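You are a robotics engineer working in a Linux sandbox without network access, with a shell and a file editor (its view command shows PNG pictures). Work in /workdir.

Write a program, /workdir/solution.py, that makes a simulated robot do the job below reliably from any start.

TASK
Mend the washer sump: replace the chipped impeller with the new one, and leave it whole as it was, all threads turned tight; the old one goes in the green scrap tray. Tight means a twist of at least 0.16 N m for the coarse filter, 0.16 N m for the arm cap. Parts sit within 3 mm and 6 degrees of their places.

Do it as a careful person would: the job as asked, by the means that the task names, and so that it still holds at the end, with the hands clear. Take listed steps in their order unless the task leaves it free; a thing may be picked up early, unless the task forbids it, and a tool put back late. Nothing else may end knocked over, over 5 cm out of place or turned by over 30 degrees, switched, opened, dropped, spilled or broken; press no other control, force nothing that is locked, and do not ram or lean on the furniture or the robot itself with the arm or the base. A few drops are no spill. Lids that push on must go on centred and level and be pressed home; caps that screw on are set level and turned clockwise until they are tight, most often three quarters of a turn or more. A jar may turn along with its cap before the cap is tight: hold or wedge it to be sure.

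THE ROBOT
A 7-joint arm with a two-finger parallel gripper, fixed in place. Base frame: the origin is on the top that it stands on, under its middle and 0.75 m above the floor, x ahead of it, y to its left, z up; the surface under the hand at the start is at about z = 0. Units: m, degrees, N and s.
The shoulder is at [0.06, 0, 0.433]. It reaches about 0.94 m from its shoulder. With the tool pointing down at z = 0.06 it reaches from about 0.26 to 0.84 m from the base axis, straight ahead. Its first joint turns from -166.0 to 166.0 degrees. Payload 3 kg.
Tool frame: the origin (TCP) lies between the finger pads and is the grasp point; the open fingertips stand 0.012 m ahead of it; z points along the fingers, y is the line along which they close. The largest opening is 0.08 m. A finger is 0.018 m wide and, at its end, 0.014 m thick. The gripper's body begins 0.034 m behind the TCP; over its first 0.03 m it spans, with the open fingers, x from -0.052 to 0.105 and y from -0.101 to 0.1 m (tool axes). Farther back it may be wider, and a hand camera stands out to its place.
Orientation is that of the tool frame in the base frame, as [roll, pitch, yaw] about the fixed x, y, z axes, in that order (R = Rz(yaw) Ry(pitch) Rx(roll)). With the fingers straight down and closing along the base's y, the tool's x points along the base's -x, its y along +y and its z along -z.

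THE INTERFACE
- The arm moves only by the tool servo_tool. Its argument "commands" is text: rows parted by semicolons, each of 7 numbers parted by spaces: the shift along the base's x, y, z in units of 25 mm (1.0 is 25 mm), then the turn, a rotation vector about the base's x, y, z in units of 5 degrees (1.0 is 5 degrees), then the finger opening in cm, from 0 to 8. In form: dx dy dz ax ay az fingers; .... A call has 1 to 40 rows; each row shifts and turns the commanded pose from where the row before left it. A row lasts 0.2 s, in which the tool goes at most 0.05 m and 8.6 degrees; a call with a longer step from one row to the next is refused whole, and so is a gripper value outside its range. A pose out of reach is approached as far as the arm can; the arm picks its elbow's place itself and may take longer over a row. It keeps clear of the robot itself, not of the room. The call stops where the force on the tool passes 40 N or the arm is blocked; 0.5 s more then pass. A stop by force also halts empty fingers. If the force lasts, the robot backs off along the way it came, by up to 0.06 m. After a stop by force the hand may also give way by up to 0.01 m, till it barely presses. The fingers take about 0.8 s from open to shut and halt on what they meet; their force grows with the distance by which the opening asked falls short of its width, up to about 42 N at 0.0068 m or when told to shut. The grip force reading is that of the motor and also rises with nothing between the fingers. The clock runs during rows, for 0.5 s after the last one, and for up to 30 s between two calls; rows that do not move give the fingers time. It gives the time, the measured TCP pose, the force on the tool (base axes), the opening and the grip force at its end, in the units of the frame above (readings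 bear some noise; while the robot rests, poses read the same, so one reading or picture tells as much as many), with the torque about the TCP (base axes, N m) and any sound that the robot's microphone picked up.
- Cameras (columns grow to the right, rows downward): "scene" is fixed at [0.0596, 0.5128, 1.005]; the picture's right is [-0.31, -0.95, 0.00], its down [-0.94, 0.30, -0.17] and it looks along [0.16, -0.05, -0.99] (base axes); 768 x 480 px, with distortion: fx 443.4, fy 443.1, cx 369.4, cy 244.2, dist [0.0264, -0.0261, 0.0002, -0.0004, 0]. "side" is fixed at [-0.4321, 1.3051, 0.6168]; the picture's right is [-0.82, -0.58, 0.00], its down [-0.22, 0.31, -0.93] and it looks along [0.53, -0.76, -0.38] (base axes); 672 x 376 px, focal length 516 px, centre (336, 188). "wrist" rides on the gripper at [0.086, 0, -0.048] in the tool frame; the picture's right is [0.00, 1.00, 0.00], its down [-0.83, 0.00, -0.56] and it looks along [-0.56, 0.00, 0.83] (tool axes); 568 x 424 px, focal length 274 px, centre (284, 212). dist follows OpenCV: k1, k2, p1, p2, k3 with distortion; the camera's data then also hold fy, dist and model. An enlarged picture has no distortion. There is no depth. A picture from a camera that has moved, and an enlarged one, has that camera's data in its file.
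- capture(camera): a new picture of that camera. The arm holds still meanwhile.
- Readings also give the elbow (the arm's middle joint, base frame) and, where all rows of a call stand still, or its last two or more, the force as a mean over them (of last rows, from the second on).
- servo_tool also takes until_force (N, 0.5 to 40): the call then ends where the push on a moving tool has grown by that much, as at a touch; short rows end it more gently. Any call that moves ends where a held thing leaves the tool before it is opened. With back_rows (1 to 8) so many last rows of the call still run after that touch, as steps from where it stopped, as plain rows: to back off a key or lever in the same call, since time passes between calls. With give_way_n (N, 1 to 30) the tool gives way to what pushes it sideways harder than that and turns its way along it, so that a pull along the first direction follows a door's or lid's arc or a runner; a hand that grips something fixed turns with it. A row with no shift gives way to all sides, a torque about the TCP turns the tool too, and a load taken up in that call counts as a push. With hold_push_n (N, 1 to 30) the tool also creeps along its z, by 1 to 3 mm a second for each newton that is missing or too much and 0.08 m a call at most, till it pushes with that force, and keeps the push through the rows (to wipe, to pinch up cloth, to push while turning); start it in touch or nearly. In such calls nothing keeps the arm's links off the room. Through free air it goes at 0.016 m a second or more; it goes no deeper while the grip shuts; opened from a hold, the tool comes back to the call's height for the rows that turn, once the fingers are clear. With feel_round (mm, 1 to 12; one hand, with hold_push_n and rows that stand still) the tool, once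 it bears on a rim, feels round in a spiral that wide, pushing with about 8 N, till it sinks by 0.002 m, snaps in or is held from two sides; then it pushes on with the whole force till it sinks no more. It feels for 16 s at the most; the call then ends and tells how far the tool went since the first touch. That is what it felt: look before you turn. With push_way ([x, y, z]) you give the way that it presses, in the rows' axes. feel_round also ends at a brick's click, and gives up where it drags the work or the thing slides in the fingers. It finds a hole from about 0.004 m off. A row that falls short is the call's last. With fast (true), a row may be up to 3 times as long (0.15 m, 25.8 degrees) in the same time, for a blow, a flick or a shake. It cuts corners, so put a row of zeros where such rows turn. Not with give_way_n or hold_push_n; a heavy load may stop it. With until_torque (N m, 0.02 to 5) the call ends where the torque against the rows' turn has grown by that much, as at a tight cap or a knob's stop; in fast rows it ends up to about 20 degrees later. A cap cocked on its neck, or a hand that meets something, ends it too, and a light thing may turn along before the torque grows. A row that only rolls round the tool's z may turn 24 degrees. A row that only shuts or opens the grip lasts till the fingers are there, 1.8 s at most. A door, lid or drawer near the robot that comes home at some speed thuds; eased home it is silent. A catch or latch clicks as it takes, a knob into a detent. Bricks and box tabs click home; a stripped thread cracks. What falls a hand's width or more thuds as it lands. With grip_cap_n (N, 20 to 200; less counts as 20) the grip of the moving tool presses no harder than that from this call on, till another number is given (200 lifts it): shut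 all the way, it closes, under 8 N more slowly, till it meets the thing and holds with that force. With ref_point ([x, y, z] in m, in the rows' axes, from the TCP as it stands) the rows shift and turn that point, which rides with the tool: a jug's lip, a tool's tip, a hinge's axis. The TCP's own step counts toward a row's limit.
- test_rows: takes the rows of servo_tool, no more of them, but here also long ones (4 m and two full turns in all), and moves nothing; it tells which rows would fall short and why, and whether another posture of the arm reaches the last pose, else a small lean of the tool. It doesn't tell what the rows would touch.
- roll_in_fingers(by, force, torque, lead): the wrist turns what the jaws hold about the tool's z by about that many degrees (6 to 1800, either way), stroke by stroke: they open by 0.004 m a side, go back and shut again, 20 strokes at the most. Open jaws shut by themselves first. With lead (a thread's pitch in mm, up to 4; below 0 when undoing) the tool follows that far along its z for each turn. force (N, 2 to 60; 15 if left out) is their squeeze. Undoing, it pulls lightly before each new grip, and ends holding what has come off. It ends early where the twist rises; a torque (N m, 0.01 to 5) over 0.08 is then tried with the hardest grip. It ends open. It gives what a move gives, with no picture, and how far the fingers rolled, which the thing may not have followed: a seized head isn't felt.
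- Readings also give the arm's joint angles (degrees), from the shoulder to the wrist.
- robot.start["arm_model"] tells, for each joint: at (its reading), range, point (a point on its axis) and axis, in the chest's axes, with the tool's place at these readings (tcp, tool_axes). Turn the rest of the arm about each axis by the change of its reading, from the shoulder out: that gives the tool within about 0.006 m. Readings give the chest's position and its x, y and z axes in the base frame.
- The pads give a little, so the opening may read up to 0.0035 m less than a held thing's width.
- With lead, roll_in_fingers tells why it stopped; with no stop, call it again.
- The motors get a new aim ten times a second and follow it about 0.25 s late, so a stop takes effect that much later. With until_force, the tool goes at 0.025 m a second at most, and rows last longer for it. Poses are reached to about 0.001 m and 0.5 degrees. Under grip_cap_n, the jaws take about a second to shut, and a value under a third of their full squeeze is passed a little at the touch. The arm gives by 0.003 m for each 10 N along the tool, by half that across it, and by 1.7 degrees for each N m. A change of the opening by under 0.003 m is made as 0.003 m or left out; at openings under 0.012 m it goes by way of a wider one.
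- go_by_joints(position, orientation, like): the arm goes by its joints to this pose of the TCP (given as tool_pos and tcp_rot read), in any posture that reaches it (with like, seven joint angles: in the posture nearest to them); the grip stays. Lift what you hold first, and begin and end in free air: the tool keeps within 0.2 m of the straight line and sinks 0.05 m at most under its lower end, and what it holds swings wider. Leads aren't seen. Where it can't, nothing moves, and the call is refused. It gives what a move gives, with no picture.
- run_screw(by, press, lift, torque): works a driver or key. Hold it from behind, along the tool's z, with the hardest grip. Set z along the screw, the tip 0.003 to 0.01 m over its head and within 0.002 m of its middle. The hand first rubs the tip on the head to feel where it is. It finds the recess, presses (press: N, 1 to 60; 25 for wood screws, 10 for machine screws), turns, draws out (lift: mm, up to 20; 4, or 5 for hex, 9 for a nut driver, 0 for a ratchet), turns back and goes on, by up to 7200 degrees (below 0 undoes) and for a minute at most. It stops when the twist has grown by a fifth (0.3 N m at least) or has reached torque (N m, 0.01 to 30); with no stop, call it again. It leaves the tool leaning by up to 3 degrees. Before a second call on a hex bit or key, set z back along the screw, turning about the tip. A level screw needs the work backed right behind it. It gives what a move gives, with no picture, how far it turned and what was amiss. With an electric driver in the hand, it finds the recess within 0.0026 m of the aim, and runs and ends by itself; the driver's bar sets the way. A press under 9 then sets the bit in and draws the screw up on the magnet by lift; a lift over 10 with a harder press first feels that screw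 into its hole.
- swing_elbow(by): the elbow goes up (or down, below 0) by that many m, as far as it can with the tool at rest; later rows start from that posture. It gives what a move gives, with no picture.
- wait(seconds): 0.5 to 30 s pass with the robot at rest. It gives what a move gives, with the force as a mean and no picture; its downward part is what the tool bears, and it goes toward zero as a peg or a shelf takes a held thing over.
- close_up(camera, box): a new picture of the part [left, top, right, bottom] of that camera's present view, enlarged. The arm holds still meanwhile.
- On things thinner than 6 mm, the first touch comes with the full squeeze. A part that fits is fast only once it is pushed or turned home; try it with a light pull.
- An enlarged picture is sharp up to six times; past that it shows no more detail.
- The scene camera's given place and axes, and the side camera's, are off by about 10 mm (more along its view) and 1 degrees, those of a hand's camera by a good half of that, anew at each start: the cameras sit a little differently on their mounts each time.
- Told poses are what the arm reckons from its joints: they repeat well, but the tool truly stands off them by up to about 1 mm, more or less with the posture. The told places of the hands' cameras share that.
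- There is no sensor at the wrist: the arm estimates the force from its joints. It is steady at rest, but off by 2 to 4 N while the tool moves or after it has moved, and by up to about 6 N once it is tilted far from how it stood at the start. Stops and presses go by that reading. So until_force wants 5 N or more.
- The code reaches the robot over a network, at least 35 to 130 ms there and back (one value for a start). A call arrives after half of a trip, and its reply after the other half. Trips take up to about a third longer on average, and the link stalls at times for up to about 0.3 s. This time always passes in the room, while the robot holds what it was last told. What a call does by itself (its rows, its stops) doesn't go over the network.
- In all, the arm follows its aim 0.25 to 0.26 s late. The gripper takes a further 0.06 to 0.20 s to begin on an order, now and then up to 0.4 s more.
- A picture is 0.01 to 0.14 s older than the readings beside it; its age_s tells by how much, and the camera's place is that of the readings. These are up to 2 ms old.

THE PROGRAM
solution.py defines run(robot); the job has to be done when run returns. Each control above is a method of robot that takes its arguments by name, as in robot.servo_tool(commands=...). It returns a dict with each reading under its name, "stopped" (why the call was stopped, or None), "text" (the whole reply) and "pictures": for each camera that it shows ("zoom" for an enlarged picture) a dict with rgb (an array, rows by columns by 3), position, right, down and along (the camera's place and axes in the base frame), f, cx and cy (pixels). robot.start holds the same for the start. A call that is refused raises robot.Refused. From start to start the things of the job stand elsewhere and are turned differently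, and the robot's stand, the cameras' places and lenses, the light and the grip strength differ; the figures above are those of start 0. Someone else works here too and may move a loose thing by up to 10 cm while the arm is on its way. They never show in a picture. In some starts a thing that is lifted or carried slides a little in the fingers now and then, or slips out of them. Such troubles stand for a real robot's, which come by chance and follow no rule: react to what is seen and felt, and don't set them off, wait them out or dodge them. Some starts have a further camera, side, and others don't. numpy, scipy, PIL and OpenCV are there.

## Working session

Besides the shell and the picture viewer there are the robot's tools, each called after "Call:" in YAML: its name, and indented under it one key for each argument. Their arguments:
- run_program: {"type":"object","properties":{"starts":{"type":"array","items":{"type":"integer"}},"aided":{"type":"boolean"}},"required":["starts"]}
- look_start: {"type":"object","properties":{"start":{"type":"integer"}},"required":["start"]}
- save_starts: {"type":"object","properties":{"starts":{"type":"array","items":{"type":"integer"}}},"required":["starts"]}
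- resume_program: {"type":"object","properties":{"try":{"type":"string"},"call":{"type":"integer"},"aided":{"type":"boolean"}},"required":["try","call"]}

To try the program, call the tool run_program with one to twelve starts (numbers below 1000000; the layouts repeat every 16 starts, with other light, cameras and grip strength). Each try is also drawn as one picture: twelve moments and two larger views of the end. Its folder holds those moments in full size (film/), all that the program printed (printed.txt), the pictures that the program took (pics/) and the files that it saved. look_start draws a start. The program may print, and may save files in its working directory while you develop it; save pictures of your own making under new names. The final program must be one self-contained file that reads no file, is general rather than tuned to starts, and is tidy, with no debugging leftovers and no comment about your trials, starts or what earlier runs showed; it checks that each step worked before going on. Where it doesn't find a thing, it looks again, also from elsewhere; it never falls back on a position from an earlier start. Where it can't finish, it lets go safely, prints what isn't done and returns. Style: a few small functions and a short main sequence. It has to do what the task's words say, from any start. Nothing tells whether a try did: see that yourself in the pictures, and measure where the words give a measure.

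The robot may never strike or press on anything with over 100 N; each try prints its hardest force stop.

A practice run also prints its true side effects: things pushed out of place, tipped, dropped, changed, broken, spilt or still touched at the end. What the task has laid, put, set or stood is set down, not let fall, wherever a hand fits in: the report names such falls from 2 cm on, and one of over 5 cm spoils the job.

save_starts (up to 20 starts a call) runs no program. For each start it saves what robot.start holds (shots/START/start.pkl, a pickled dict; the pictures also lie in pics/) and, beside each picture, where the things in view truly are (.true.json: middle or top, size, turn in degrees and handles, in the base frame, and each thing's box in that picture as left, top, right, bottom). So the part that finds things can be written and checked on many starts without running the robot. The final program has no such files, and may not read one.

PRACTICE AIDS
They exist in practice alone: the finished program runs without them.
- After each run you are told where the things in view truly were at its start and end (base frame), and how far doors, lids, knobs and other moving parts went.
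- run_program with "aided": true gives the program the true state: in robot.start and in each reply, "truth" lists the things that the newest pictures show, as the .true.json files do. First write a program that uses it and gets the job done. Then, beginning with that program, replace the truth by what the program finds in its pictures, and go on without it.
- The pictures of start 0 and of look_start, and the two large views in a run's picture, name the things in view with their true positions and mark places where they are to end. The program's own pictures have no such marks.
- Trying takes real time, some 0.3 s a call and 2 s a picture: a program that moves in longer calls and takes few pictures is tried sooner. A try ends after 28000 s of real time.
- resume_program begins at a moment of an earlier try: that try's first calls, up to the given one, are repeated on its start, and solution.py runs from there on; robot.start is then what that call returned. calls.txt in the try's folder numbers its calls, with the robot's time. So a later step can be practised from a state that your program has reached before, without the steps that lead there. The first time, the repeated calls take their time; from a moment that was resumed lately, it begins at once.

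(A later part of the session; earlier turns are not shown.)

```bash
cd /workdir/dev && wc -l p*.py && cat p1_geom.py p2_things.py
```

```text
  166 p1_geom.py
   89 p2_things.py
  162 p3_sight.py
   68 p3a.py
   97 p3b_find.py
   72 p3c_search.py
   53 p4_room.py
  144 p5_arm.py
  434 p6_job.py
   76 probe.py
 1361 total
"""Replace the chipped impeller of a washer sump and build the sump up again.

The hand camera is calibrated on the dot grid of the sieve. Things are found by fitting
their outlines to its pictures. Poses are 4 x 4 matrices in the base frame, in metres.
"""
from contextlib import suppress
from dataclasses import dataclass, replace
from functools import cache, cached_property
from itertools import chain, product

import cv2
import numpy as np
from scipy.optimize import least_squares
from scipy.signal import correlate2d
from scipy.spatial import cKDTree
from scipy.spatial.transform import Rotation

MM = 0.001
UP = np.array([0.0, 0.0, 1.0])
inverse = np.linalg.inv


# ---------------------------------------------------------------- poses

def pose(place=(0, 0, 0), axes=np.eye(3)):
    result = np.eye(4)
    result[:3, :3], result[:3, 3] = axes, place
    return result


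def shift(x=0.0, y=0.0, z=0.0):
    return pose((x, y, z))


def turn(axis, degrees):
    return pose(axes=Rotation.from_euler(axis, degrees, degrees=True).as_matrix())


def nudge(steps):
    """The pose, or stack of poses, for a shift and a rotation vector in degrees."""
    steps = np.asarray(steps, float)
    result = np.tile(np.eye(4), steps.shape[:-1] + (1, 1))
    result[..., :3, :3] = Rotation.from_rotvec(steps[..., 3:], degrees=True).as_matrix()
    result[..., :3, 3] = steps[..., :3]
    return result


def carried(frame, points):
    """Points given in a frame, or in each of a stack of frames, in the outer frame."""
    return points @ frame[..., :3, :3].swapaxes(-1, -2) + frame[..., None, :3, 3]


def wrap(degrees, low=-180.0):
    return (degrees - low) % 360.0 + low


def heading(vector):
    return np.degrees(np.arctan2(vector[1], vector[0]))


def tilt(frame):
    return np.degrees(np.arccos(np.clip(frame[2, 2], -1, 1)))


def level(frame):
    """The pose with its tilt taken out."""
    return shift(*frame[:3, 3]) @ turn("z", heading(frame[:, 1]) - 90)


def apart(one, other):
    return np.linalg.norm(one[:3, 3] - other[:3, 3])


def unit(vectors):
    return vectors / (np.linalg.norm(vectors, axis=-1, keepdims=True) + 1e-12)


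# ---------------------------------------------------------------- shapes

@dataclass
class Solid:
    """An upright prism, in mm: a rectangle of given half sides, grown by a radius."""
    radius: float
    low: float
    high: float
    at: tuple = (0, 0)
    half: tuple = (0, 0)
    taper: float = 0.0      # it narrows by this much for each mm along its x
    yaw: float = 0.0
    hollow: bool = False    # it is cut out of the solids listed before it

    @cached_property
    def frame(self):
        return turn("z", self.yaw) @ shift(self.at[0] * MM, self.at[1] * MM)

    def distance(self, points):
        x, y, z = np.moveaxis(carried(inverse(self.frame), points) / MM, -1, 0)
        x, y = np.abs(x) - self.half[0], np.abs(y) + self.taper * np.abs(x) - self.half[1]
        side = np.hypot(x.clip(0), y.clip(0)) + np.maximum(x, y).clip(max=0) - self.radius
        return np.maximum(side, np.maximum(self.low - z, z - self.high)) * MM

    @cached_property
    def outline(self):
        """Evenly spaced points round its side at height zero, and the way on from each."""
        angle = np.radians(np.arange(0.5, 361))
        way = np.c_[np.cos(angle), np.sin(angle)]
        corners = self.radius * way + np.sign(way) * self.half
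        run = np.r_[0, np.linalg.norm(np.diff(corners, axis=0), axis=1).cumsum()]
        marks = np.linspace(0, run[-1], int(np.clip(run[-1] / 2.5, 12, 160)), endpoint=False)
        x, y = (np.interp(marks, run, column) for column in corners.T)
        points = carried(self.frame, np.c_[x, y - np.sign(y) * self.taper * np.abs(x), 0 * x] * MM)
        return points, unit(np.roll(points, -1, 0) - np.roll(points, 1, 0))

    @cached_property
    def skin(self):
        """Points on its two faces."""
        ring = self.outline[0]
        step = max(6 * MM, np.ptp(ring, axis=0).min() / 12)
        xs, ys = (np.arange(low, high, step) for low, high in zip(ring.min(0)[:2], ring.max(0)))
        face = np.array(list(product(xs, ys, [0.0])))
        face = np.vstack([ring, face[self.distance(face + self.low * MM * UP) < 0.01 * MM]])
        return np.vstack([face + self.low * MM * UP, face + self.high * MM * UP])

    def edges(self, eye):
        """Points and directions on its two rims, and on its flanks as seen from the eye."""
        ring, way = self.outline
        rims = [ring + self.low * MM * UP, ring + self.high * MM * UP]
        if self.hollow:
            return rims[int(eye[2] > self.low * MM)], way
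        facing = (np.cross(way, UP) * (eye - ring)).sum(1)
        heights = np.arange(self.low + 1.5, self.high - 1, 2.5)[:, None] * MM * UP
        points, ways = rims, [way, way]
        for i in np.nonzero(facing * np.roll(facing, 1) < 0)[0]:
            points.append(ring[i - (abs(facing[i - 1]) < abs(facing[i]))] + heights)
            ways.append(0 * heights + UP)
        return np.vstack(points), np.vstack(ways)


@dataclass(eq=False)
class Thing:
    name: str
    solids: list
    colour: tuple = None
    symmetry: int = 0       # how often in a turn it looks the same; 0 if it is round
    seen_from: tuple = (0.09, -90)      # height and swing of the tool for a close look
    frame: np.ndarray = None
    loose: bool = False     # it may have come to lie anyhow since it was last seen

    def at(self, frame):
        return replace(self, frame=frame)

    def distance(self, points):
        """How far points of the base frame lie outside it; negative inside."""
        local = carried(inverse(self.frame), points)
        result = np.full(points.shape[:-1], np.inf)
        for solid in self.solids:
            gap = solid.distance(local)
            result = np.maximum(result, -gap) if solid.hollow else np.minimum(result, gap)
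        return result

    def skin(self):
        return carried(self.frame, np.vstack([s.skin for s in self.solids if not s.hollow]))

    def middle(self):
        ends = [end for solid in self.solids for end in (solid.low, solid.high)]
        return self.frame @ shift(z=(min(ends) + max(ends)) / 2 * MM)


# ---------------------------------------------------------------- the things of the job

@dataclass(eq=False)
class Part(Thing):
    """Its origin is under its foot. In the sump's frame x runs to the post and y to the leaflet."""
    seat: tuple = None      # mm, in the sump's frame
    hold: tuple = None      # mm, the point that the fingers take
    width: float = 0.0      # mm between the fingers there
    swing: float = -90.0    # where the tool's x points when it is held,
    lean: float = 0.0       # and how far the tool leans
    entry: float = 0.0      # mm above its seat at which it first meets the sump
    thread: float = 0.0     # mm by which it screws down,
    pitch: float = 0.0      # and mm for each turn
    rest: tuple = None      # mm, where it waits if there is room, in the sump's frame

    def grip(self):
        return shift(*np.multiply(self.hold, MM)) @ downward(self.swing, self.lean)


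def downward(yaw, lean=0.0):
    return turn("z", yaw) @ turn("x", 180) @ turn("y", lean)


def box(low, high, half, at=(0, 0), **more):
    return Solid(0.01, low, high, at, half, **more)


def bore(radius, low, high, at=(0, 0)):
    return Solid(radius, low, high, at, hollow=True)


POST, SOCKET, WELL = (76, 0), (4, -36), (-72, 0)
JETS = [bore(2, 12.5, 13.5, (side * (45 + 27 * i), side * 3 * (-1) ** i)) for i in range(4) for side in (1, -1)]
IMPELLER = [Solid(20, 0, 2.4), Solid(7.5, 2.4, 23.8)] + [box(2.4, 11.4, (19.5, 1.2), yaw=a) for a in (0, 60, 120)]
WHITE, BLACK = (190, 185, 178), (18, 18, 20)


def kit():
    """The parts in the order in which they come off, then the new impeller."""
    return [
        Part("arm cap", [Solid(15.75, 0.2, 16.3), Solid(14.3, 16.3, 17.9), bore(9.5, 0.2, 13)], (160, 35, 33),
             seat=(*POST, 116), hold=(0, 0, 14), width=32, entry=12, thread=8, pitch=3, rest=(-340, -270)),
        Part("spray arm", [Solid(23.9, 0.5, 16.7), Solid(8, 1.5, 13.5, half=(138.5, 8.5), taper=0.04),
                           bore(9.6, 0.5, 16.7)] + JETS, (120, 120, 123), symmetry=2, seen_from=(0.13, 0),
             seat=(*POST, 98), hold=(0, 0, 15), width=48, swing=0, entry=30, rest=(-200, -370)),
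        Part("bearing ring", [Solid(19, 0.3, 26), bore(10.2, 0.3, 26)], WHITE,
             seat=(*POST, 72), hold=(0, 0, 23), width=38, entry=56, rest=(-270, -270)),
        Part("coarse filter", [Solid(25.5, 57.8, 70.3), Solid(20.2, 2.2, 57.8), bore(16.7, 5, 70.3)], BLACK,
             seat=(*SOCKET, 24), hold=(0, 0, 72), width=52, entry=58, thread=4, pitch=4, rest=(-190, -270)),
        Part("fine filter", [Solid(29, 48.6, 56.8), Solid(24.2, 1.5, 48.6), bore(20.9, 3, 56.8)], (35, 55, 105),
             seat=(*SOCKET, 24), hold=(0, 0, 61), width=58, entry=48, rest=(-90, -270)),
        Part("flat sieve", [box(0, 4, (118.7, 79)), bore(24.5, 0, 4, SOCKET), bore(14.5, 0, 4, POST),
                            Solid(2, 4, 23.5, (0, 25), (27.5, 5))], symmetry=1, seen_from=(0.16, 0),
             seat=(0, 0, 68), hold=(0, 25, 21), width=14, swing=0, lean=8, entry=60, rest=(270, 20)),
        Part("pump cover", [Solid(29.45, 0.3, 23), Solid(10, 23, 37.5), bore(26.3, 0.3, 20)], (185, 148, 50),
             seat=(*WELL, 26), hold=(0, 0, 36.5), width=20, entry=9, rest=(-50, -150)),
        Part("chipped impeller", IMPELLER, (85, 52, 22), symmetry=6,
             seat=(*WELL, 20), hold=(0, 0, 26.5), width=15, entry=18, rest=(-250, -130)),
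        Part("new impeller", IMPELLER, WHITE, symmetry=6,
             seat=(*WELL, 20), hold=(0, 0, 26.5), width=15, entry=18, rest=(-200, -130))]


SUMP = Thing("sump", [
    Solid(12, 12, 75, half=(112.6, 72.3)), Solid(8, 20, 75, half=(112.8, 72.7), hollow=True),
    box(64, 68.2, (111.5, 5), (0, 75)), box(64, 68.2, (111.5, 5), (0, -75)),
    Solid(25.9, 20, 33.2, WELL), bore(22.3, 20, 33.2, WELL), Solid(3, 20, 37, WELL),
    Solid(28.6, 20, 30.5, SOCKET), bore(24.9, 20, 30.5, SOCKET),
    Solid(13.9, 20, 70.3, POST), Solid(9.15, 70.3, 126.4, POST)], symmetry=1)
TRAY = Thing("scrap tray", [Solid(12, 0, 22, half=(43, 33)), Solid(9, 4, 22, half=(43, 33), hollow=True)],
             (35, 100, 38), symmetry=2, seen_from=(0.14, -90))
BOARD = Thing("board", [box(0, 12, (380, 260), (0, 70))])
LEAFLET = Thing("leaflet", [box(12, 56 + 44 * i, (210, 97 - 11 * i), (0, 227 + 11 * i)) for i in range(6)])
STAND = Thing("robot's stand", [box(0, 100, (185, 200), (-15, 0))], frame=np.eye(4))
GRIPPER = [box(-115, -34, (23, 101)), box(-90, -45, (13, 30), (-42, 0)), box(-95, -51, (18, 20), (88, 0)),
           Solid(55, -160, -110), Solid(125, -260, -160)]


def hand(opening, frame=np.eye(4)):
    """The fingers, so many mm apart, and behind them the gripper's body, its camera and the wrist."""
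    fingers = [box(low, high, (9, reach), (0, side * (opening / 2 + start + reach)))
               for side in (1, -1) for low, high, start, reach in ((-12, 12, 0, 7), (-34, -12, 3, 12))]
    return Thing("hand", fingers + GRIPPER, frame=frame)


@cache
def hand_skin(opening):
    return hand(opening).skin()
```

```bash
cd /workdir/dev && cat p3_sight.py p3b_find.py
```

```text
# ---------------------------------------------------------------- pictures

TRIALS = np.vstack([np.zeros(6), np.random.default_rng(0).uniform(-1, 1, (700, 6))])


def blur(layers, size):
    return cv2.GaussianBlur(layers.astype("f4"), (0, 0), size)


def read(layers, pixels):
    """The values of a picture's layers at rows of pixels, also between whole ones."""
    return cv2.remap(layers, pixels.astype("f4"), None, cv2.INTER_LINEAR)


def peaks(layer, span):
    """Rows and columns of the local maxima, the highest first."""
    rows, columns = np.nonzero((layer == cv2.dilate(layer, np.ones((span, span))))[1:-1, 1:-1])
    order = np.argsort(-layer[rows + 1, columns + 1])
    return rows[order] + 1, columns[order] + 1


@dataclass
class Picture:
    rgb: np.ndarray
    camera: np.ndarray      # its pose: x to the right, y down, z along the view
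    lens: np.ndarray        # its camera matrix

    @classmethod
    def of(cls, data):
        axes = Rotation.from_matrix(np.c_[data["right"], data["down"], data["along"]]).as_matrix()
        lens = np.array([[data["f"], 0, data["cx"] - 0.5], [0, data["f"], data["cy"] - 0.5], [0, 0, 1]])
        return cls(np.asarray(data["rgb"]), pose(data["position"], axes), lens)

    def project(self, points):
        local = carried(inverse(self.camera), points)
        return self.lens[0, 0] * local[..., :2] / local[..., 2:].clip(0.01) + self.lens[:2, 2]

    def shows(self, pixels):
        return ((pixels > 2) & (pixels < np.array(self.rgb.shape[1::-1]) - 3)).all(-1)

    def likeness(self, colour):
        """How near each pixel is to a colour, from 0 to 1; brightness counts far less than hue."""
        rgb = blur(self.rgb, 1.5)
        light = (rgb.sum(2, keepdims=True) + 15) / (sum(colour) + 15)
        hue = np.log(rgb + 15) - np.log(light * np.float32(colour) + 15)
        return np.exp(-np.square(hue / 0.35).sum(2) - np.square(np.log(light[..., 0]) / 1.2))

    @cached_property
    def slopes(self):
        """Gradients of the light along x and y, each as a share of the brightness nearby."""
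        light = blur((self.rgb / 255 + 0.06) ** 2.2, 0.9)
        level = blur(light.max(2), 6)[..., None]
        return [cv2.Sobel(light, -1, *way, scale=0.07) / level for way in ((1, 0), (0, 1))]

    @cached_property
    def grain(self):
        """The direction of the edges, as a vector at twice its angle, from blurred to sharp."""
        gx, gy = self.slopes
        vectors = np.dstack([(gx * gx - gy * gy).sum(2), (2 * gx * gy).sum(2)])
        vectors /= (gx * gx + gy * gy).sum(2, keepdims=True) + 0.035 ** 2
        return [blur(vectors, size) - 0.8 * blur(vectors, 3 + 2 * size) for size in (3, 1.5, 0.7)]


# ---------------------------------------------------------------- fitting outlines

@dataclass
class Fit:
    thing: Thing
    quality: float = 0.0            # how well the picture bears out its edges, from 0 to 1
    pixels: np.ndarray = None       # where those edges lie


def in_sight(picture, points, things):
    """Which points are in the picture and not behind any of the things."""
    clear = picture.shows(picture.project(points))
    toward = picture.camera[:3, 3] - points + 1e-9
    for thing in things:
        skin = thing.skin()
        walls = (np.array([skin.min(0), skin.max(0)])[:, None] - points) / toward
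        first, last = walls.min(0).max(1).clip(min=0.004), walls.max(0).min(1).clip(max=0.8)
        near = np.nonzero(clear & (first < last))[0]
        if len(near):
            shares = first[near, None] + (last - first)[near, None] * np.linspace(0, 1, 40) ** 1.5
            rays = points[near, None] + toward[near, None] * shares[..., None]
            clear[near] = (thing.distance(rays) > -0.15 * MM).all(1)
    return clear


def seen_edges(picture, thing, others):
    """The edge points of a thing that the picture should show, and their normals in it."""
    eye = (inverse(thing.frame) @ picture.camera)[:3, 3]
    points, ways = map(np.vstack, zip(*(solid.edges(eye) for solid in thing.solids)))
    points, ways = carried(thing.frame, points), ways @ thing.frame[:3, :3].T
    keep = np.abs(thing.distance(points)) < 0.3 * MM
    keep[keep] = in_sight(picture, points[keep], [thing] + others)
    along = unit(picture.project(points + ways * MM) - picture.project(points))
    return points[keep], along[keep, ::-1] * [1, -1]


def nearest_edges(picture, pixels, normals, reach):
    """How far beside these pixels the picture's own edges lie, and how clear they are."""
    steps = np.arange(-reach - 0.5, reach + 0.6, 0.5)
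    gx, gy = (read(layer, pixels[:, None] + normals[:, None] * steps[:, None]) for layer in picture.slopes)
    nx, ny = normals.T[:, :, None, None]
    across = np.linalg.norm(gx * nx + gy * ny, axis=2) - 0.5 * np.linalg.norm(gx * ny - gy * nx, axis=2)
    left, mid, right = across[:, :-2], across[:, 1:-1], across[:, 2:]
    merit = (mid >= left) * (mid > right) * np.sqrt(mid.clip(0)) / (1 + (steps[1:-1] / reach) ** 2)
    at = np.arange(len(pixels)), merit.argmax(1)
    bend = np.maximum(2 * mid[at] - left[at] - right[at], 1e-6)
    offset = steps[1:-1][at[1]] + (0.25 * (right[at] - left[at]) / bend).clip(-0.5, 0.5)
    strength = mid[at] * (merit[at] > 0)
    return offset, strength / (strength + 0.03)


def moved(about, steps):
    """Small motions, each a shift in mm and a turn in degrees, along and about a frame's axes."""
    return about @ nudge(steps * np.array([MM, MM, MM, 1, 1, 1])) @ inverse(about)


def slide_onto(picture, thing, others, spread, about):
    """The best of many poses within the spread."""
    points, normals = seen_edges(picture, thing, others)
    if len(points) < 20:
        return Fit(thing)
    every = len(points) // 100 + 1
    some, (nx, ny) = points[::every], normals[::every].T
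    best = np.zeros(6)
    for share, grain in zip((1, 0.4, 0.15), picture.grain):
        steps = best + share * TRIALS * spread
        found = read(grain, picture.project(carried(moved(about, steps), some)))
        scores = found[..., 0] @ (nx * nx - ny * ny) + found[..., 1] @ (2 * nx * ny)
        best = steps[scores.argmax()]
    change = moved(about, best)
    return Fit(thing.at(change @ thing.frame), scores.max() / len(some), picture.project(carried(change, points)))


def pull_onto(picture, thing, others, spread, about):
    """Least squares on the edges."""
    start, total = thing.frame, np.zeros(6)
    for reach in (4, 3, 2, 2, 2):
        points, normals = seen_edges(picture, thing, others)
        if len(points) < 20:
            return Fit(thing)
        pixels = picture.project(points)
        offset, clear = nearest_edges(picture, pixels, normals, reach)
        slope = ((picture.project(carried(moved(about, 0.1 * np.eye(6)), points)) - pixels) * normals).sum(2).T / 0.1
        step, prior = np.zeros(6), np.diag(1 / np.square(np.maximum(spread, 1e-3)))
        for _ in range(4):
            weight = clear ** 2 / (1 + ((offset - slope @ step) / (0.3 * reach)) ** 2)
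            step = np.linalg.solve(slope.T * weight @ slope + prior, slope.T * weight @ offset - prior @ total)
        total += step
        thing = thing.at(moved(about, total) @ start)
    return Fit(thing, np.mean(clear * np.exp(-(offset - slope @ step) ** 2 / 1.5)), pixels)


def fit(picture, thing, others, spread, about=None):
    """The thing's pose near its supposed one; the spread is in mm along and degrees about the given axes."""
    about = shift(*thing.middle()[:3, 3]) if about is None else about
    thing = slide_onto(picture, thing, others, np.array(spread), about).thing
    return pull_onto(picture, thing, others, np.array(spread), about)


# ---------------------------------------------------------------- the sieve's dots

DOTS = np.stack(np.meshgrid(np.arange(45) * 5 - 112, np.arange(30) * 5 - 72.5, [4], indexing="ij"), -1)[:, :, 0]
DOTTED = ((np.linalg.norm(DOTS[..., :2] - SOCKET, axis=2) > 26) & (np.linalg.norm(DOTS[..., :2] - POST, axis=2) > 16)
          & (np.abs(DOTS[..., :2] - (0, 25)) > (28, 6)).any(2))
MARGIN = box(0, 4, (116, 76.5)).outline[0][None, :, :2]      # a line on the bare metal round the dots


@dataclass
class SieveView:
    picture: Picture
    pixels: np.ndarray
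    places: np.ndarray      # of those dots on the sieve

    @cached_property
    def frame(self):
        _, turned, place = cv2.solvePnP(self.places, self.pixels, self.picture.lens, None)
        return self.picture.camera @ pose(place.ravel(), cv2.Rodrigues(turned)[0])

    def overhang(self):
        """How much darker the supposed margin is than the metal just within it."""
        mapping = cv2.findHomography(self.places[:, :2], self.pixels)[0]
        lines = [cv2.perspectiveTransform(MARGIN * share, mapping) for share in (0.915, 1)]
        inner, outer = (np.log(read(self.picture.rgb, line) + 20.0) for line in lines)
        return np.mean((inner - outer).max(2).clip(0, 1) * self.picture.shows(lines[1]))


def dark_dots(rgb, size):
    grey = np.sqrt(rgb.mean(2) + 20)
    dark = blur(grey, 2.5 * size) - blur(grey, size)
    y, x = peaks(dark, 3)
    near = np.array([[dark[y + j, x + i] for i in (-1, 0, 1)] for j in (-1, 0, 1)])
    gx, gy = (near[1, 2] - near[1, 0]) / 2, (near[2, 1] - near[0, 1]) / 2
    xx, yy = near[1, 2] + near[1, 0] - 2 * near[1, 1], near[2, 1] + near[0, 1] - 2 * near[1, 1]
    xy = (near[2, 2] + near[0, 0] - near[2, 0] - near[0, 2]) / 4
    roundness = xx * yy - xy * xy
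    keep = (near[1, 1] > 0.06) & (roundness > 0.1 * (xx + yy) ** 2)
    return np.c_[x, y][keep] - np.c_[yy * gx - xy * gy, xx * gy - xy * gx][keep] / roundness[keep, None]


def grow_lattice(picture, dots, seed, first, second):
    """The dots on the lattice with these steps at the seed, and their cells; none unless it is square."""
    mapping = inverse(np.vstack([np.c_[first, second, seed], [0, 0, 1]]))
    for reach in (1, 2, 4, 8, 14, 25, 44, 44):
        cells = cv2.perspectiveTransform(dots[None], mapping)[0]
        keep = (np.abs(cells - cells.round()) < 0.15).all(1) & (np.abs(cells) < reach + 0.5).all(1)
        mapping = cv2.findHomography(dots[keep], cells[keep].round(), cv2.RANSAC, 0.12)[0] if keep.sum() > 7 else None
        if mapping is None:
            return [], []
    cells = cells[keep].round().astype(int) + 45
    company = cKDTree(cells).query_ball_point(cells, 1.5, return_length=True) > 4
    square = np.linalg.cond(inverse(mapping @ picture.lens)[:, :2]) < 1.15
    return (dots[keep][company], cells[company]) if square else ([], [])


def lattices(picture, size):
    """Lattices grown from the dots whose neighbours lie most evenly round them."""
    dots = dark_dots(picture.rgb, size)
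    if len(dots) < 100:
        return
    steps = dots[cKDTree(dots).query(dots, 9)[1][:, 1:]] - dots[:, None]
    uneven = np.linalg.norm(steps[:, :, None] + steps[:, None], axis=3).min(2).mean(1)
    for i in np.argsort(uneven / np.linalg.norm(steps[:, 0], axis=1))[:12]:
        sines = unit(steps[i]) @ (unit(steps[i, 0])[::-1] * [1, -1])
        for second in steps[i, sines > 0.6][:2]:
            yield grow_lattice(picture, dots, dots[i], steps[i, 0], second)


def sieve_view(picture):
    """The dots of the sieve in a picture and their places on it, or None."""
    pixels, cells = max(chain(lattices(picture, 1.0), lattices(picture, 1.7)), key=lambda found: len(found[0]),
                        default=([], []))
    if len(pixels) < 150:
        return None
    choices = []
    for _ in range(4):
        cells, found = np.c_[90 - cells[:, 1], cells[:, 0]], np.zeros((91, 91))
        found[tuple(cells.T)] = 1
        counts = correlate2d(found, DOTTED, "valid")
        choices += [(counts[tuple(corner)], cells - corner) for corner in np.argwhere(counts > counts.max() - 12)]
    views = []
    for count, cells in sorted(choices, key=lambda choice: -choice[0])[:40]:
        keep = ((cells >= 0) & (cells < DOTTED.shape)).all(1)
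        views.append((count, SieveView(picture, pixels[keep], DOTS[tuple(cells[keep].T)] * MM)))
    return max(views, key=lambda choice: choice[0] - 150 * choice[1].overhang())[1]


def calibrate(views):
    """The camera's true pose in its told frame, the sieve's pose, and the worst view's misfit in pixels."""
    def misfits(x):
        return [replace(view.picture, camera=view.picture.camera @ nudge(x[:6]))
                .project(carried(views[0].frame @ nudge(x[6:]), view.places)) - view.pixels for view in views]

    x = least_squares(lambda x: np.vstack(misfits(x)).ravel(), np.zeros(12), x_scale="jac").x
    return nudge(x[:6]), views[0].frame @ nudge(x[6:]), max(np.median(np.hypot(*gap.T)) for gap in misfits(x))
```

```bash
cd /workdir/dev && cat p4_room.py p3c_search.py p5_arm.py
```

```text
# ---------------------------------------------------------------- room to move

CELL = 2 * MM
SPAN = np.arange(-450, 450) * CELL


def cells(points):
    return np.rint((points[..., :2] - SPAN[0]) / CELL).astype("i4").clip(0, len(SPAN) - 1)


class Relief:
    """The height of the things over each cell of the table."""

    def __init__(self, things, table):
        heights = np.full((len(SPAN), len(SPAN)), table, "f4")
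        for thing in things:
            layer = np.full_like(heights, table)
            shapes = [(carried(thing.frame, solid.skin), solid.hollow) for solid in thing.solids]
            if isinstance(thing, Part):
                shapes = sorted((shape for shape in shapes if not shape[1]), key=lambda shape: shape[0][:, 2].max())
            for points, hollow in shapes:
                cv2.fillConvexPoly(layer, cv2.convexHull(cells(points)), (min if hollow else max)(points[:, 2]))
            heights = np.maximum(heights, layer)
        self.maps = {0: heights}

    def under(self, points, margin=0):
        """The greatest height within so many mm of each point."""
        if margin not in self.maps:
            disc = cv2.getStructuringElement(cv2.MORPH_ELLIPSE, (margin + 1, margin + 1))
            self.maps[margin] = cv2.dilate(self.maps[0], disc)
        x, y = np.moveaxis(cells(points), -1, 0)
        return self.maps[margin][y, x]

    def lack(self, points, margin=0):
        """How far a set of points would have to rise to lie above all of that."""
        return (self.under(points, margin) - points[..., 2]).max(-1)


def holds(part):
    """Ways to hold a part, each a cost, the tool's pose in its frame and the width between the fingers.
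    Those from its top come first; a round part may also be taken from the side."""
    is_round = part.symmetry in (0, 6)
    spins = [turn("z", spin) for spin in range(0, 360, 15 if is_round else 360 // part.symmetry)]
    grips = [(abs(lean), part.grip() @ turn("y", lean), part.width) for lean in (0, -10, 10, -20, 20)]
    for solid in part.solids:
        if is_round and not solid.hollow and solid.radius > 5:
            inset = min(6, (solid.high - solid.low) / 2)
            heights = {solid.low + inset, solid.high - inset}
            grips += [(30 + abs(lean) + 2 * back, shift(z=z * MM) @ downward(0, lean) @ shift(z=-back * MM),
                       2 * solid.radius) for z, lean, back in product(heights, range(-180, 180, 10), (0, 4, 8))]
    return [(cost, spin @ grip, width) for cost, grip, width in grips for spin in spins]


# ---------------------------------------------------------------- searching

GOOD_FIT = 0.3


def colour_spots(picture, thing, others, relief, count):
    """Places above the relief at which the picture shows a small shape of a thing's colour, the best first."""
    size = max(solid.radius + min(solid.half) for solid in thing.solids) * MM / (2 * CELL)
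    places = np.stack(np.meshgrid(SPAN[::2], SPAN[::2], [0.0]), -1)[:, :, 0]
    places[..., 2] = relief.under(places) + thing.at(np.eye(4)).middle()[2, 3]
    pixels = picture.project(places)
    shown = cv2.erode(picture.shows(pixels).astype("u1"), np.ones((5, 5)))
    like = read(picture.likeness(thing.colour), pixels)
    tones = blur(read(np.log(blur(picture.rgb, 1.5) + 15), pixels), 0.7)
    gx, gy = (np.tanh(cv2.Sobel(tones, -1, *way)) * (shown * like)[..., None] for way in ((1, 0), (0, 1)))
    xx, xy, yy = (blur(products.sum(2), 0.7 * size) for products in (gx * gx, gx * gy, gy * gy))
    edges = np.sqrt((xx + yy - np.hypot(xx - yy, 2 * xy)).clip(0))
    patch = blur(like * shown, 0.6 * size) - 0.7 * blur(like * shown, 2 * size)
    spots = places[peaks(edges * (patch.clip(0) + 0.05), 9)][:40]
    return spots[in_sight(picture, spots, others)][:count]


def attitudes(thing):
    """Ways in which a thing may lie, each with the spread of poses that it stands for."""
    if thing.symmetry == 2:
        return [(turn("z", yaw) @ turn("y", slope), (50, 25, 5 + abs(slope), 3, 3 + abs(slope) / 2, 8))
                for yaw in range(0, 180, 15) for slope in (0, -20, 20)]
    spins = (0, 30) if thing.symmetry else (0,)
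    rings = zip(range(0, 181, 30), (1, 6, 10, 12, 10, 6, 1))
    return [(turn("z", 360 * i / count) @ turn("y", slope) @ turn("z", spin), (16, 16, 16, 15, 15, 15 * len(spins) - 15))
            for slope, count in rings for i in range(count) for spin in spins]


def laid_at(picture, thing, attitude, spot, relief):
    """The thing so turned, on the ground and on the line of sight through the spot."""
    thing = thing.at(attitude)
    middle, ray = thing.middle()[:3, 3], spot - picture.camera[:3, 3]
    height = relief.under(spot) + middle[2] - thing.skin()[:, 2].min()
    return thing.at(shift(*spot + ray * (height - spot[2]) / ray[2] - middle) @ attitude)


def search(picture, thing, others, relief, likely=()):
    """The best fit of a thing anywhere in the picture and in any attitude."""
    like = picture.likeness(thing.colour)

    def merit(found, floor=0.2):
        """Many edges that are borne out, the right colour within them, and a rest on something."""
        if found.quality <= floor:
            return 0
        colour = read(like, (0.85 * found.pixels + 0.15 * found.pixels.mean(0))[None]).mean()
        gap = max(-relief.lack(found.thing.skin(), 6), 0)
        return ((found.quality - floor) * len(found.pixels) * min(colour, 0.5) / (1 + (gap / 0.015) ** 2)
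                * (1 - tilt(found.thing.frame) / 2000))

    def refined(guess):
        return fit(picture, guess, others, (8, 6, 6, 7, 7, 8 * (thing.symmetry > 0)), guess.middle())

    guesses = [(laid_at(picture, thing, attitude, spot, relief), spread)
               for spot in colour_spots(picture, thing, others, relief, 5) for attitude, spread in attitudes(thing)]
    slid = sorted((slide_onto(picture, guess, others, np.array(spread), guess.middle()) for guess, spread in guesses),
                  key=lambda found: -merit(found, 0.03))
    fits = [refined(guess) for guess in [thing.at(frame) for frame in likely] + [found.thing for found in slid[:12]]]
    best = max(fits, key=merit, default=None)
    if best and merit(best):
        middle = best.thing.middle()
        fits += [refined(thing.at(middle @ change @ inverse(middle) @ best.thing.frame))
                 for change in (np.eye(4), turn("x", 180), turn("x", 180) @ turn("z", 30), inverse(middle) @ level(middle))]
        best = max(fits, key=merit)
        return best, merit(best)
    return None, 0


# ---------------------------------------------------------------- the arm

class Trouble(Exception):
    """A step did not work."""


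def above(frame, mm):
    return shift(z=mm * MM) @ frame


def efforts(poses, step):
    """How many rows each move from one pose to the next is worth, at so many mm for a row."""
    shifts = np.diff(poses[:, :3, 3], axis=0) * (1, 1, 1.5)
    turns = Rotation.from_matrix(poses[1:, :3, :3] @ poses[:-1, :3, :3].swapaxes(1, 2)).magnitude()
    return np.maximum(np.linalg.norm(shifts, axis=1) / MM / step, np.degrees(turns) / 7.5)


class Arm:
    """Moves the tool on from where it was last measured. A part in the fingers rides along."""

    def __init__(self, robot):
        self.robot = robot
        self.shoulder = np.array(robot.start["arm_model"]["point"][0]) * (1, 1, 0)
        self.correction = np.eye(4)     # the hand camera's true pose in its told frame
        self.opening = 80               # mm
        self.load = None                # the part in the fingers,
        self.in_hand = None             # and its pose in the tool's frame
        self.note(robot.start)

    def note(self, reply):
        self.tool = pose(reply["tool_pos"], Rotation.from_euler("xyz", reply["tcp_rot"], degrees=True).as_matrix())
        self.joints, self.width, self.stop = reply["joint angles"], reply["gripper_width"] / MM, reply["stopped"] or ""
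        if self.load:
            self.load.frame = self.tool @ self.in_hand
            if self.width < 4 or "left the tool" in self.stop:
                part, self.load, part.loose = self.load, None, True
                raise Trouble(f"the {part.name} slipped out of the fingers")

    def hand(self):
        return hand(self.width, self.tool)

    def skin(self, opening):
        """Points on the hand and its load, in the tool's frame."""
        return np.vstack([hand_skin(opening)] + ([self.load.at(self.in_hand).skin()] if self.load else []))

    def roll(self, frame):
        """About what the last joint reads at a pose."""
        wrist = carried(frame, -0.2 * UP)[0] - self.shoulder
        return wrap(heading(wrist) - heading(frame[:, 1]) + 90, -225)

    def reaches(self, frame):
        wrist = carried(frame, -0.2 * UP)[0] - self.shoulder
        return 0.27 < np.hypot(*wrist[:2]) < 0.72 and -190 < self.roll(frame) < 105

    def rows(self, poses):
        poses = np.array([self.tool, *poses])
        shifts = np.diff(poses[:, :3, 3], axis=0) / 0.025
        turns = Rotation.from_matrix(poses[1:, :3, :3] @ poses[:-1, :3, :3].swapaxes(1, 2)).as_rotvec(degrees=True) / 5
        return [" ".join(f"{x:.4f}" for x in (*row, self.opening / 10)) for row in np.c_[shifts, turns]]

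    def follow(self, poses, **options):
        rows = self.rows(poses)
        for first in range(0, len(rows), 40):
            self.note(self.robot.servo_tool(commands=";".join(rows[first:first + 40]), **options))
            if self.stop:
                break
        if not options and (self.stop or apart(self.tool, poses[-1]) > 6 * MM):
            raise Trouble(f"the arm did not arrive ({self.stop})")

    def route(self, goal, shares, spin=0.0):
        """Poses on the way round the shoulder to a goal, with so much of the turn made about the vertical."""
        here, there = self.tool[:3, 3] - self.shoulder, goal[:3, 3] - self.shoulder
        swing = wrap(heading(there) - heading(here))
        there = turn("z", -swing)[:3, :3] @ there
        rest = Rotation.from_matrix((inverse(turn("z", spin) @ self.tool) @ goal)[:3, :3]).as_rotvec(degrees=True)
        return np.array([pose(self.shoulder + turn("z", share * swing)[:3, :3] @ (here + share * (there - here)),
                              (turn("z", share * spin) @ self.tool @ nudge([0, 0, 0, *share * rest]))[:3, :3])
                         for share in shares])

    def go(self, goal, step=30, **options):
        count = int(efforts(np.array([self.tool, goal]), step)[0]) + 1
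        self.follow(self.route(goal, np.linspace(0, 1, count + 1)[1:]), **options)

    def travel(self, goal, relief, opening=None):
        """Go to a pose, or as near above it as there is room, passing over what is on the way."""
        swing = wrap(heading(goal[:3, 3] - self.shoulder) - heading(self.tool[:3, 3] - self.shoulder))
        spin = swing + wrap(self.roll(self.tool), self.joints[6] - 180) - self.roll(goal)
        shares = np.linspace(0, 1, 90)
        poses = self.route(goal, shares, spin)
        clear = poses[:, 2, 3] + relief.lack(carried(poses, self.skin(opening or self.width)), 20) + 15 * MM
        clear = clear if self.load else clear.clip(min=0.1)
        run = shares * (np.hypot(*(goal - self.tool)[:2, 3]) + np.radians(abs(spin)) * 0.05)
        poses[:, 2, 3] = np.maximum(poses[:, 2, 3], (clear - 1.5 * np.abs(run - run[:, None])).max(1))
        if apart(poses[0], self.tool) > 2 * MM:
            self.go(poses[0])
        self.opening = opening or self.opening
        effort = np.r_[0, efforts(poses, 32).cumsum()]
        marks = np.interp(np.linspace(0, effort[-1], int(effort[-1]) + 2)[1:], effort, shares)
        path = self.route(goal, marks, spin)
        path[:, 2, 3] = np.interp(marks, shares, poses[:, 2, 3])
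        self.follow([*path, path[-1], path[-1]])

    def lower(self, goal, force, beyond=0):
        """Go down to a pose, and so many mm beyond, or till it touches. Gives the mm by which it stays above."""
        drop = (self.tool[2, 3] - goal[2, 3]) / MM
        heights = [*np.arange(drop, 8, -4), *np.arange(min(drop, 8), -beyond, -2), -beyond]
        self.follow([above(goal, height) for height in heights], until_force=force)
        return (self.tool[2, 3] - goal[2, 3]) / MM

    def fingers(self, opening):
        self.opening = opening
        self.follow([self.tool] * 2)

    def release(self, spare=18):
        self.load = None
        self.fingers(min(self.width + spare, 80))

    def screw(self, degrees, pitch, **options):
        """Roll what is between the fingers by up to so many degrees. Gives how far they rolled."""
        rolled, self.stop = 0, ""
        while abs(degrees - rolled) > 20 and not self.stop:
            reply = self.robot.roll_in_fingers(by=degrees - rolled, lead=np.sign(degrees) * pitch, force=25, **options)
            self.note(reply)
            rolled += reply["fingers rolled"]
            if abs(reply["fingers rolled"]) < 6:
                break
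        return rolled

    def straighten(self):
        """Bring the elbow back over the line from the shoulder to the hand, if it has wandered."""
        if abs(self.joints[2]) > 35:
            like = [heading(self.tool[:3, 3] - self.shoulder), 10, 0, 150, 0, 20, self.roll(self.tool)]
            angles = Rotation.from_matrix(self.tool[:3, :3]).as_euler("xyz", degrees=True)
            self.note(self.robot.go_by_joints(position=self.tool[:3, 3].tolist(), orientation=angles.tolist(),
                                              like=np.array(like).tolist()))

    def look(self, camera="wrist"):
        picture = Picture.of(self.robot.capture(camera=camera)["pictures"][camera])
        return replace(picture, camera=picture.camera @ self.correction) if camera == "wrist" else picture

    def close_up(self, camera, box):
        return Picture.of(self.robot.close_up(camera=camera, box=np.ravel(box).astype(int).tolist())["pictures"]["zoom"])
```

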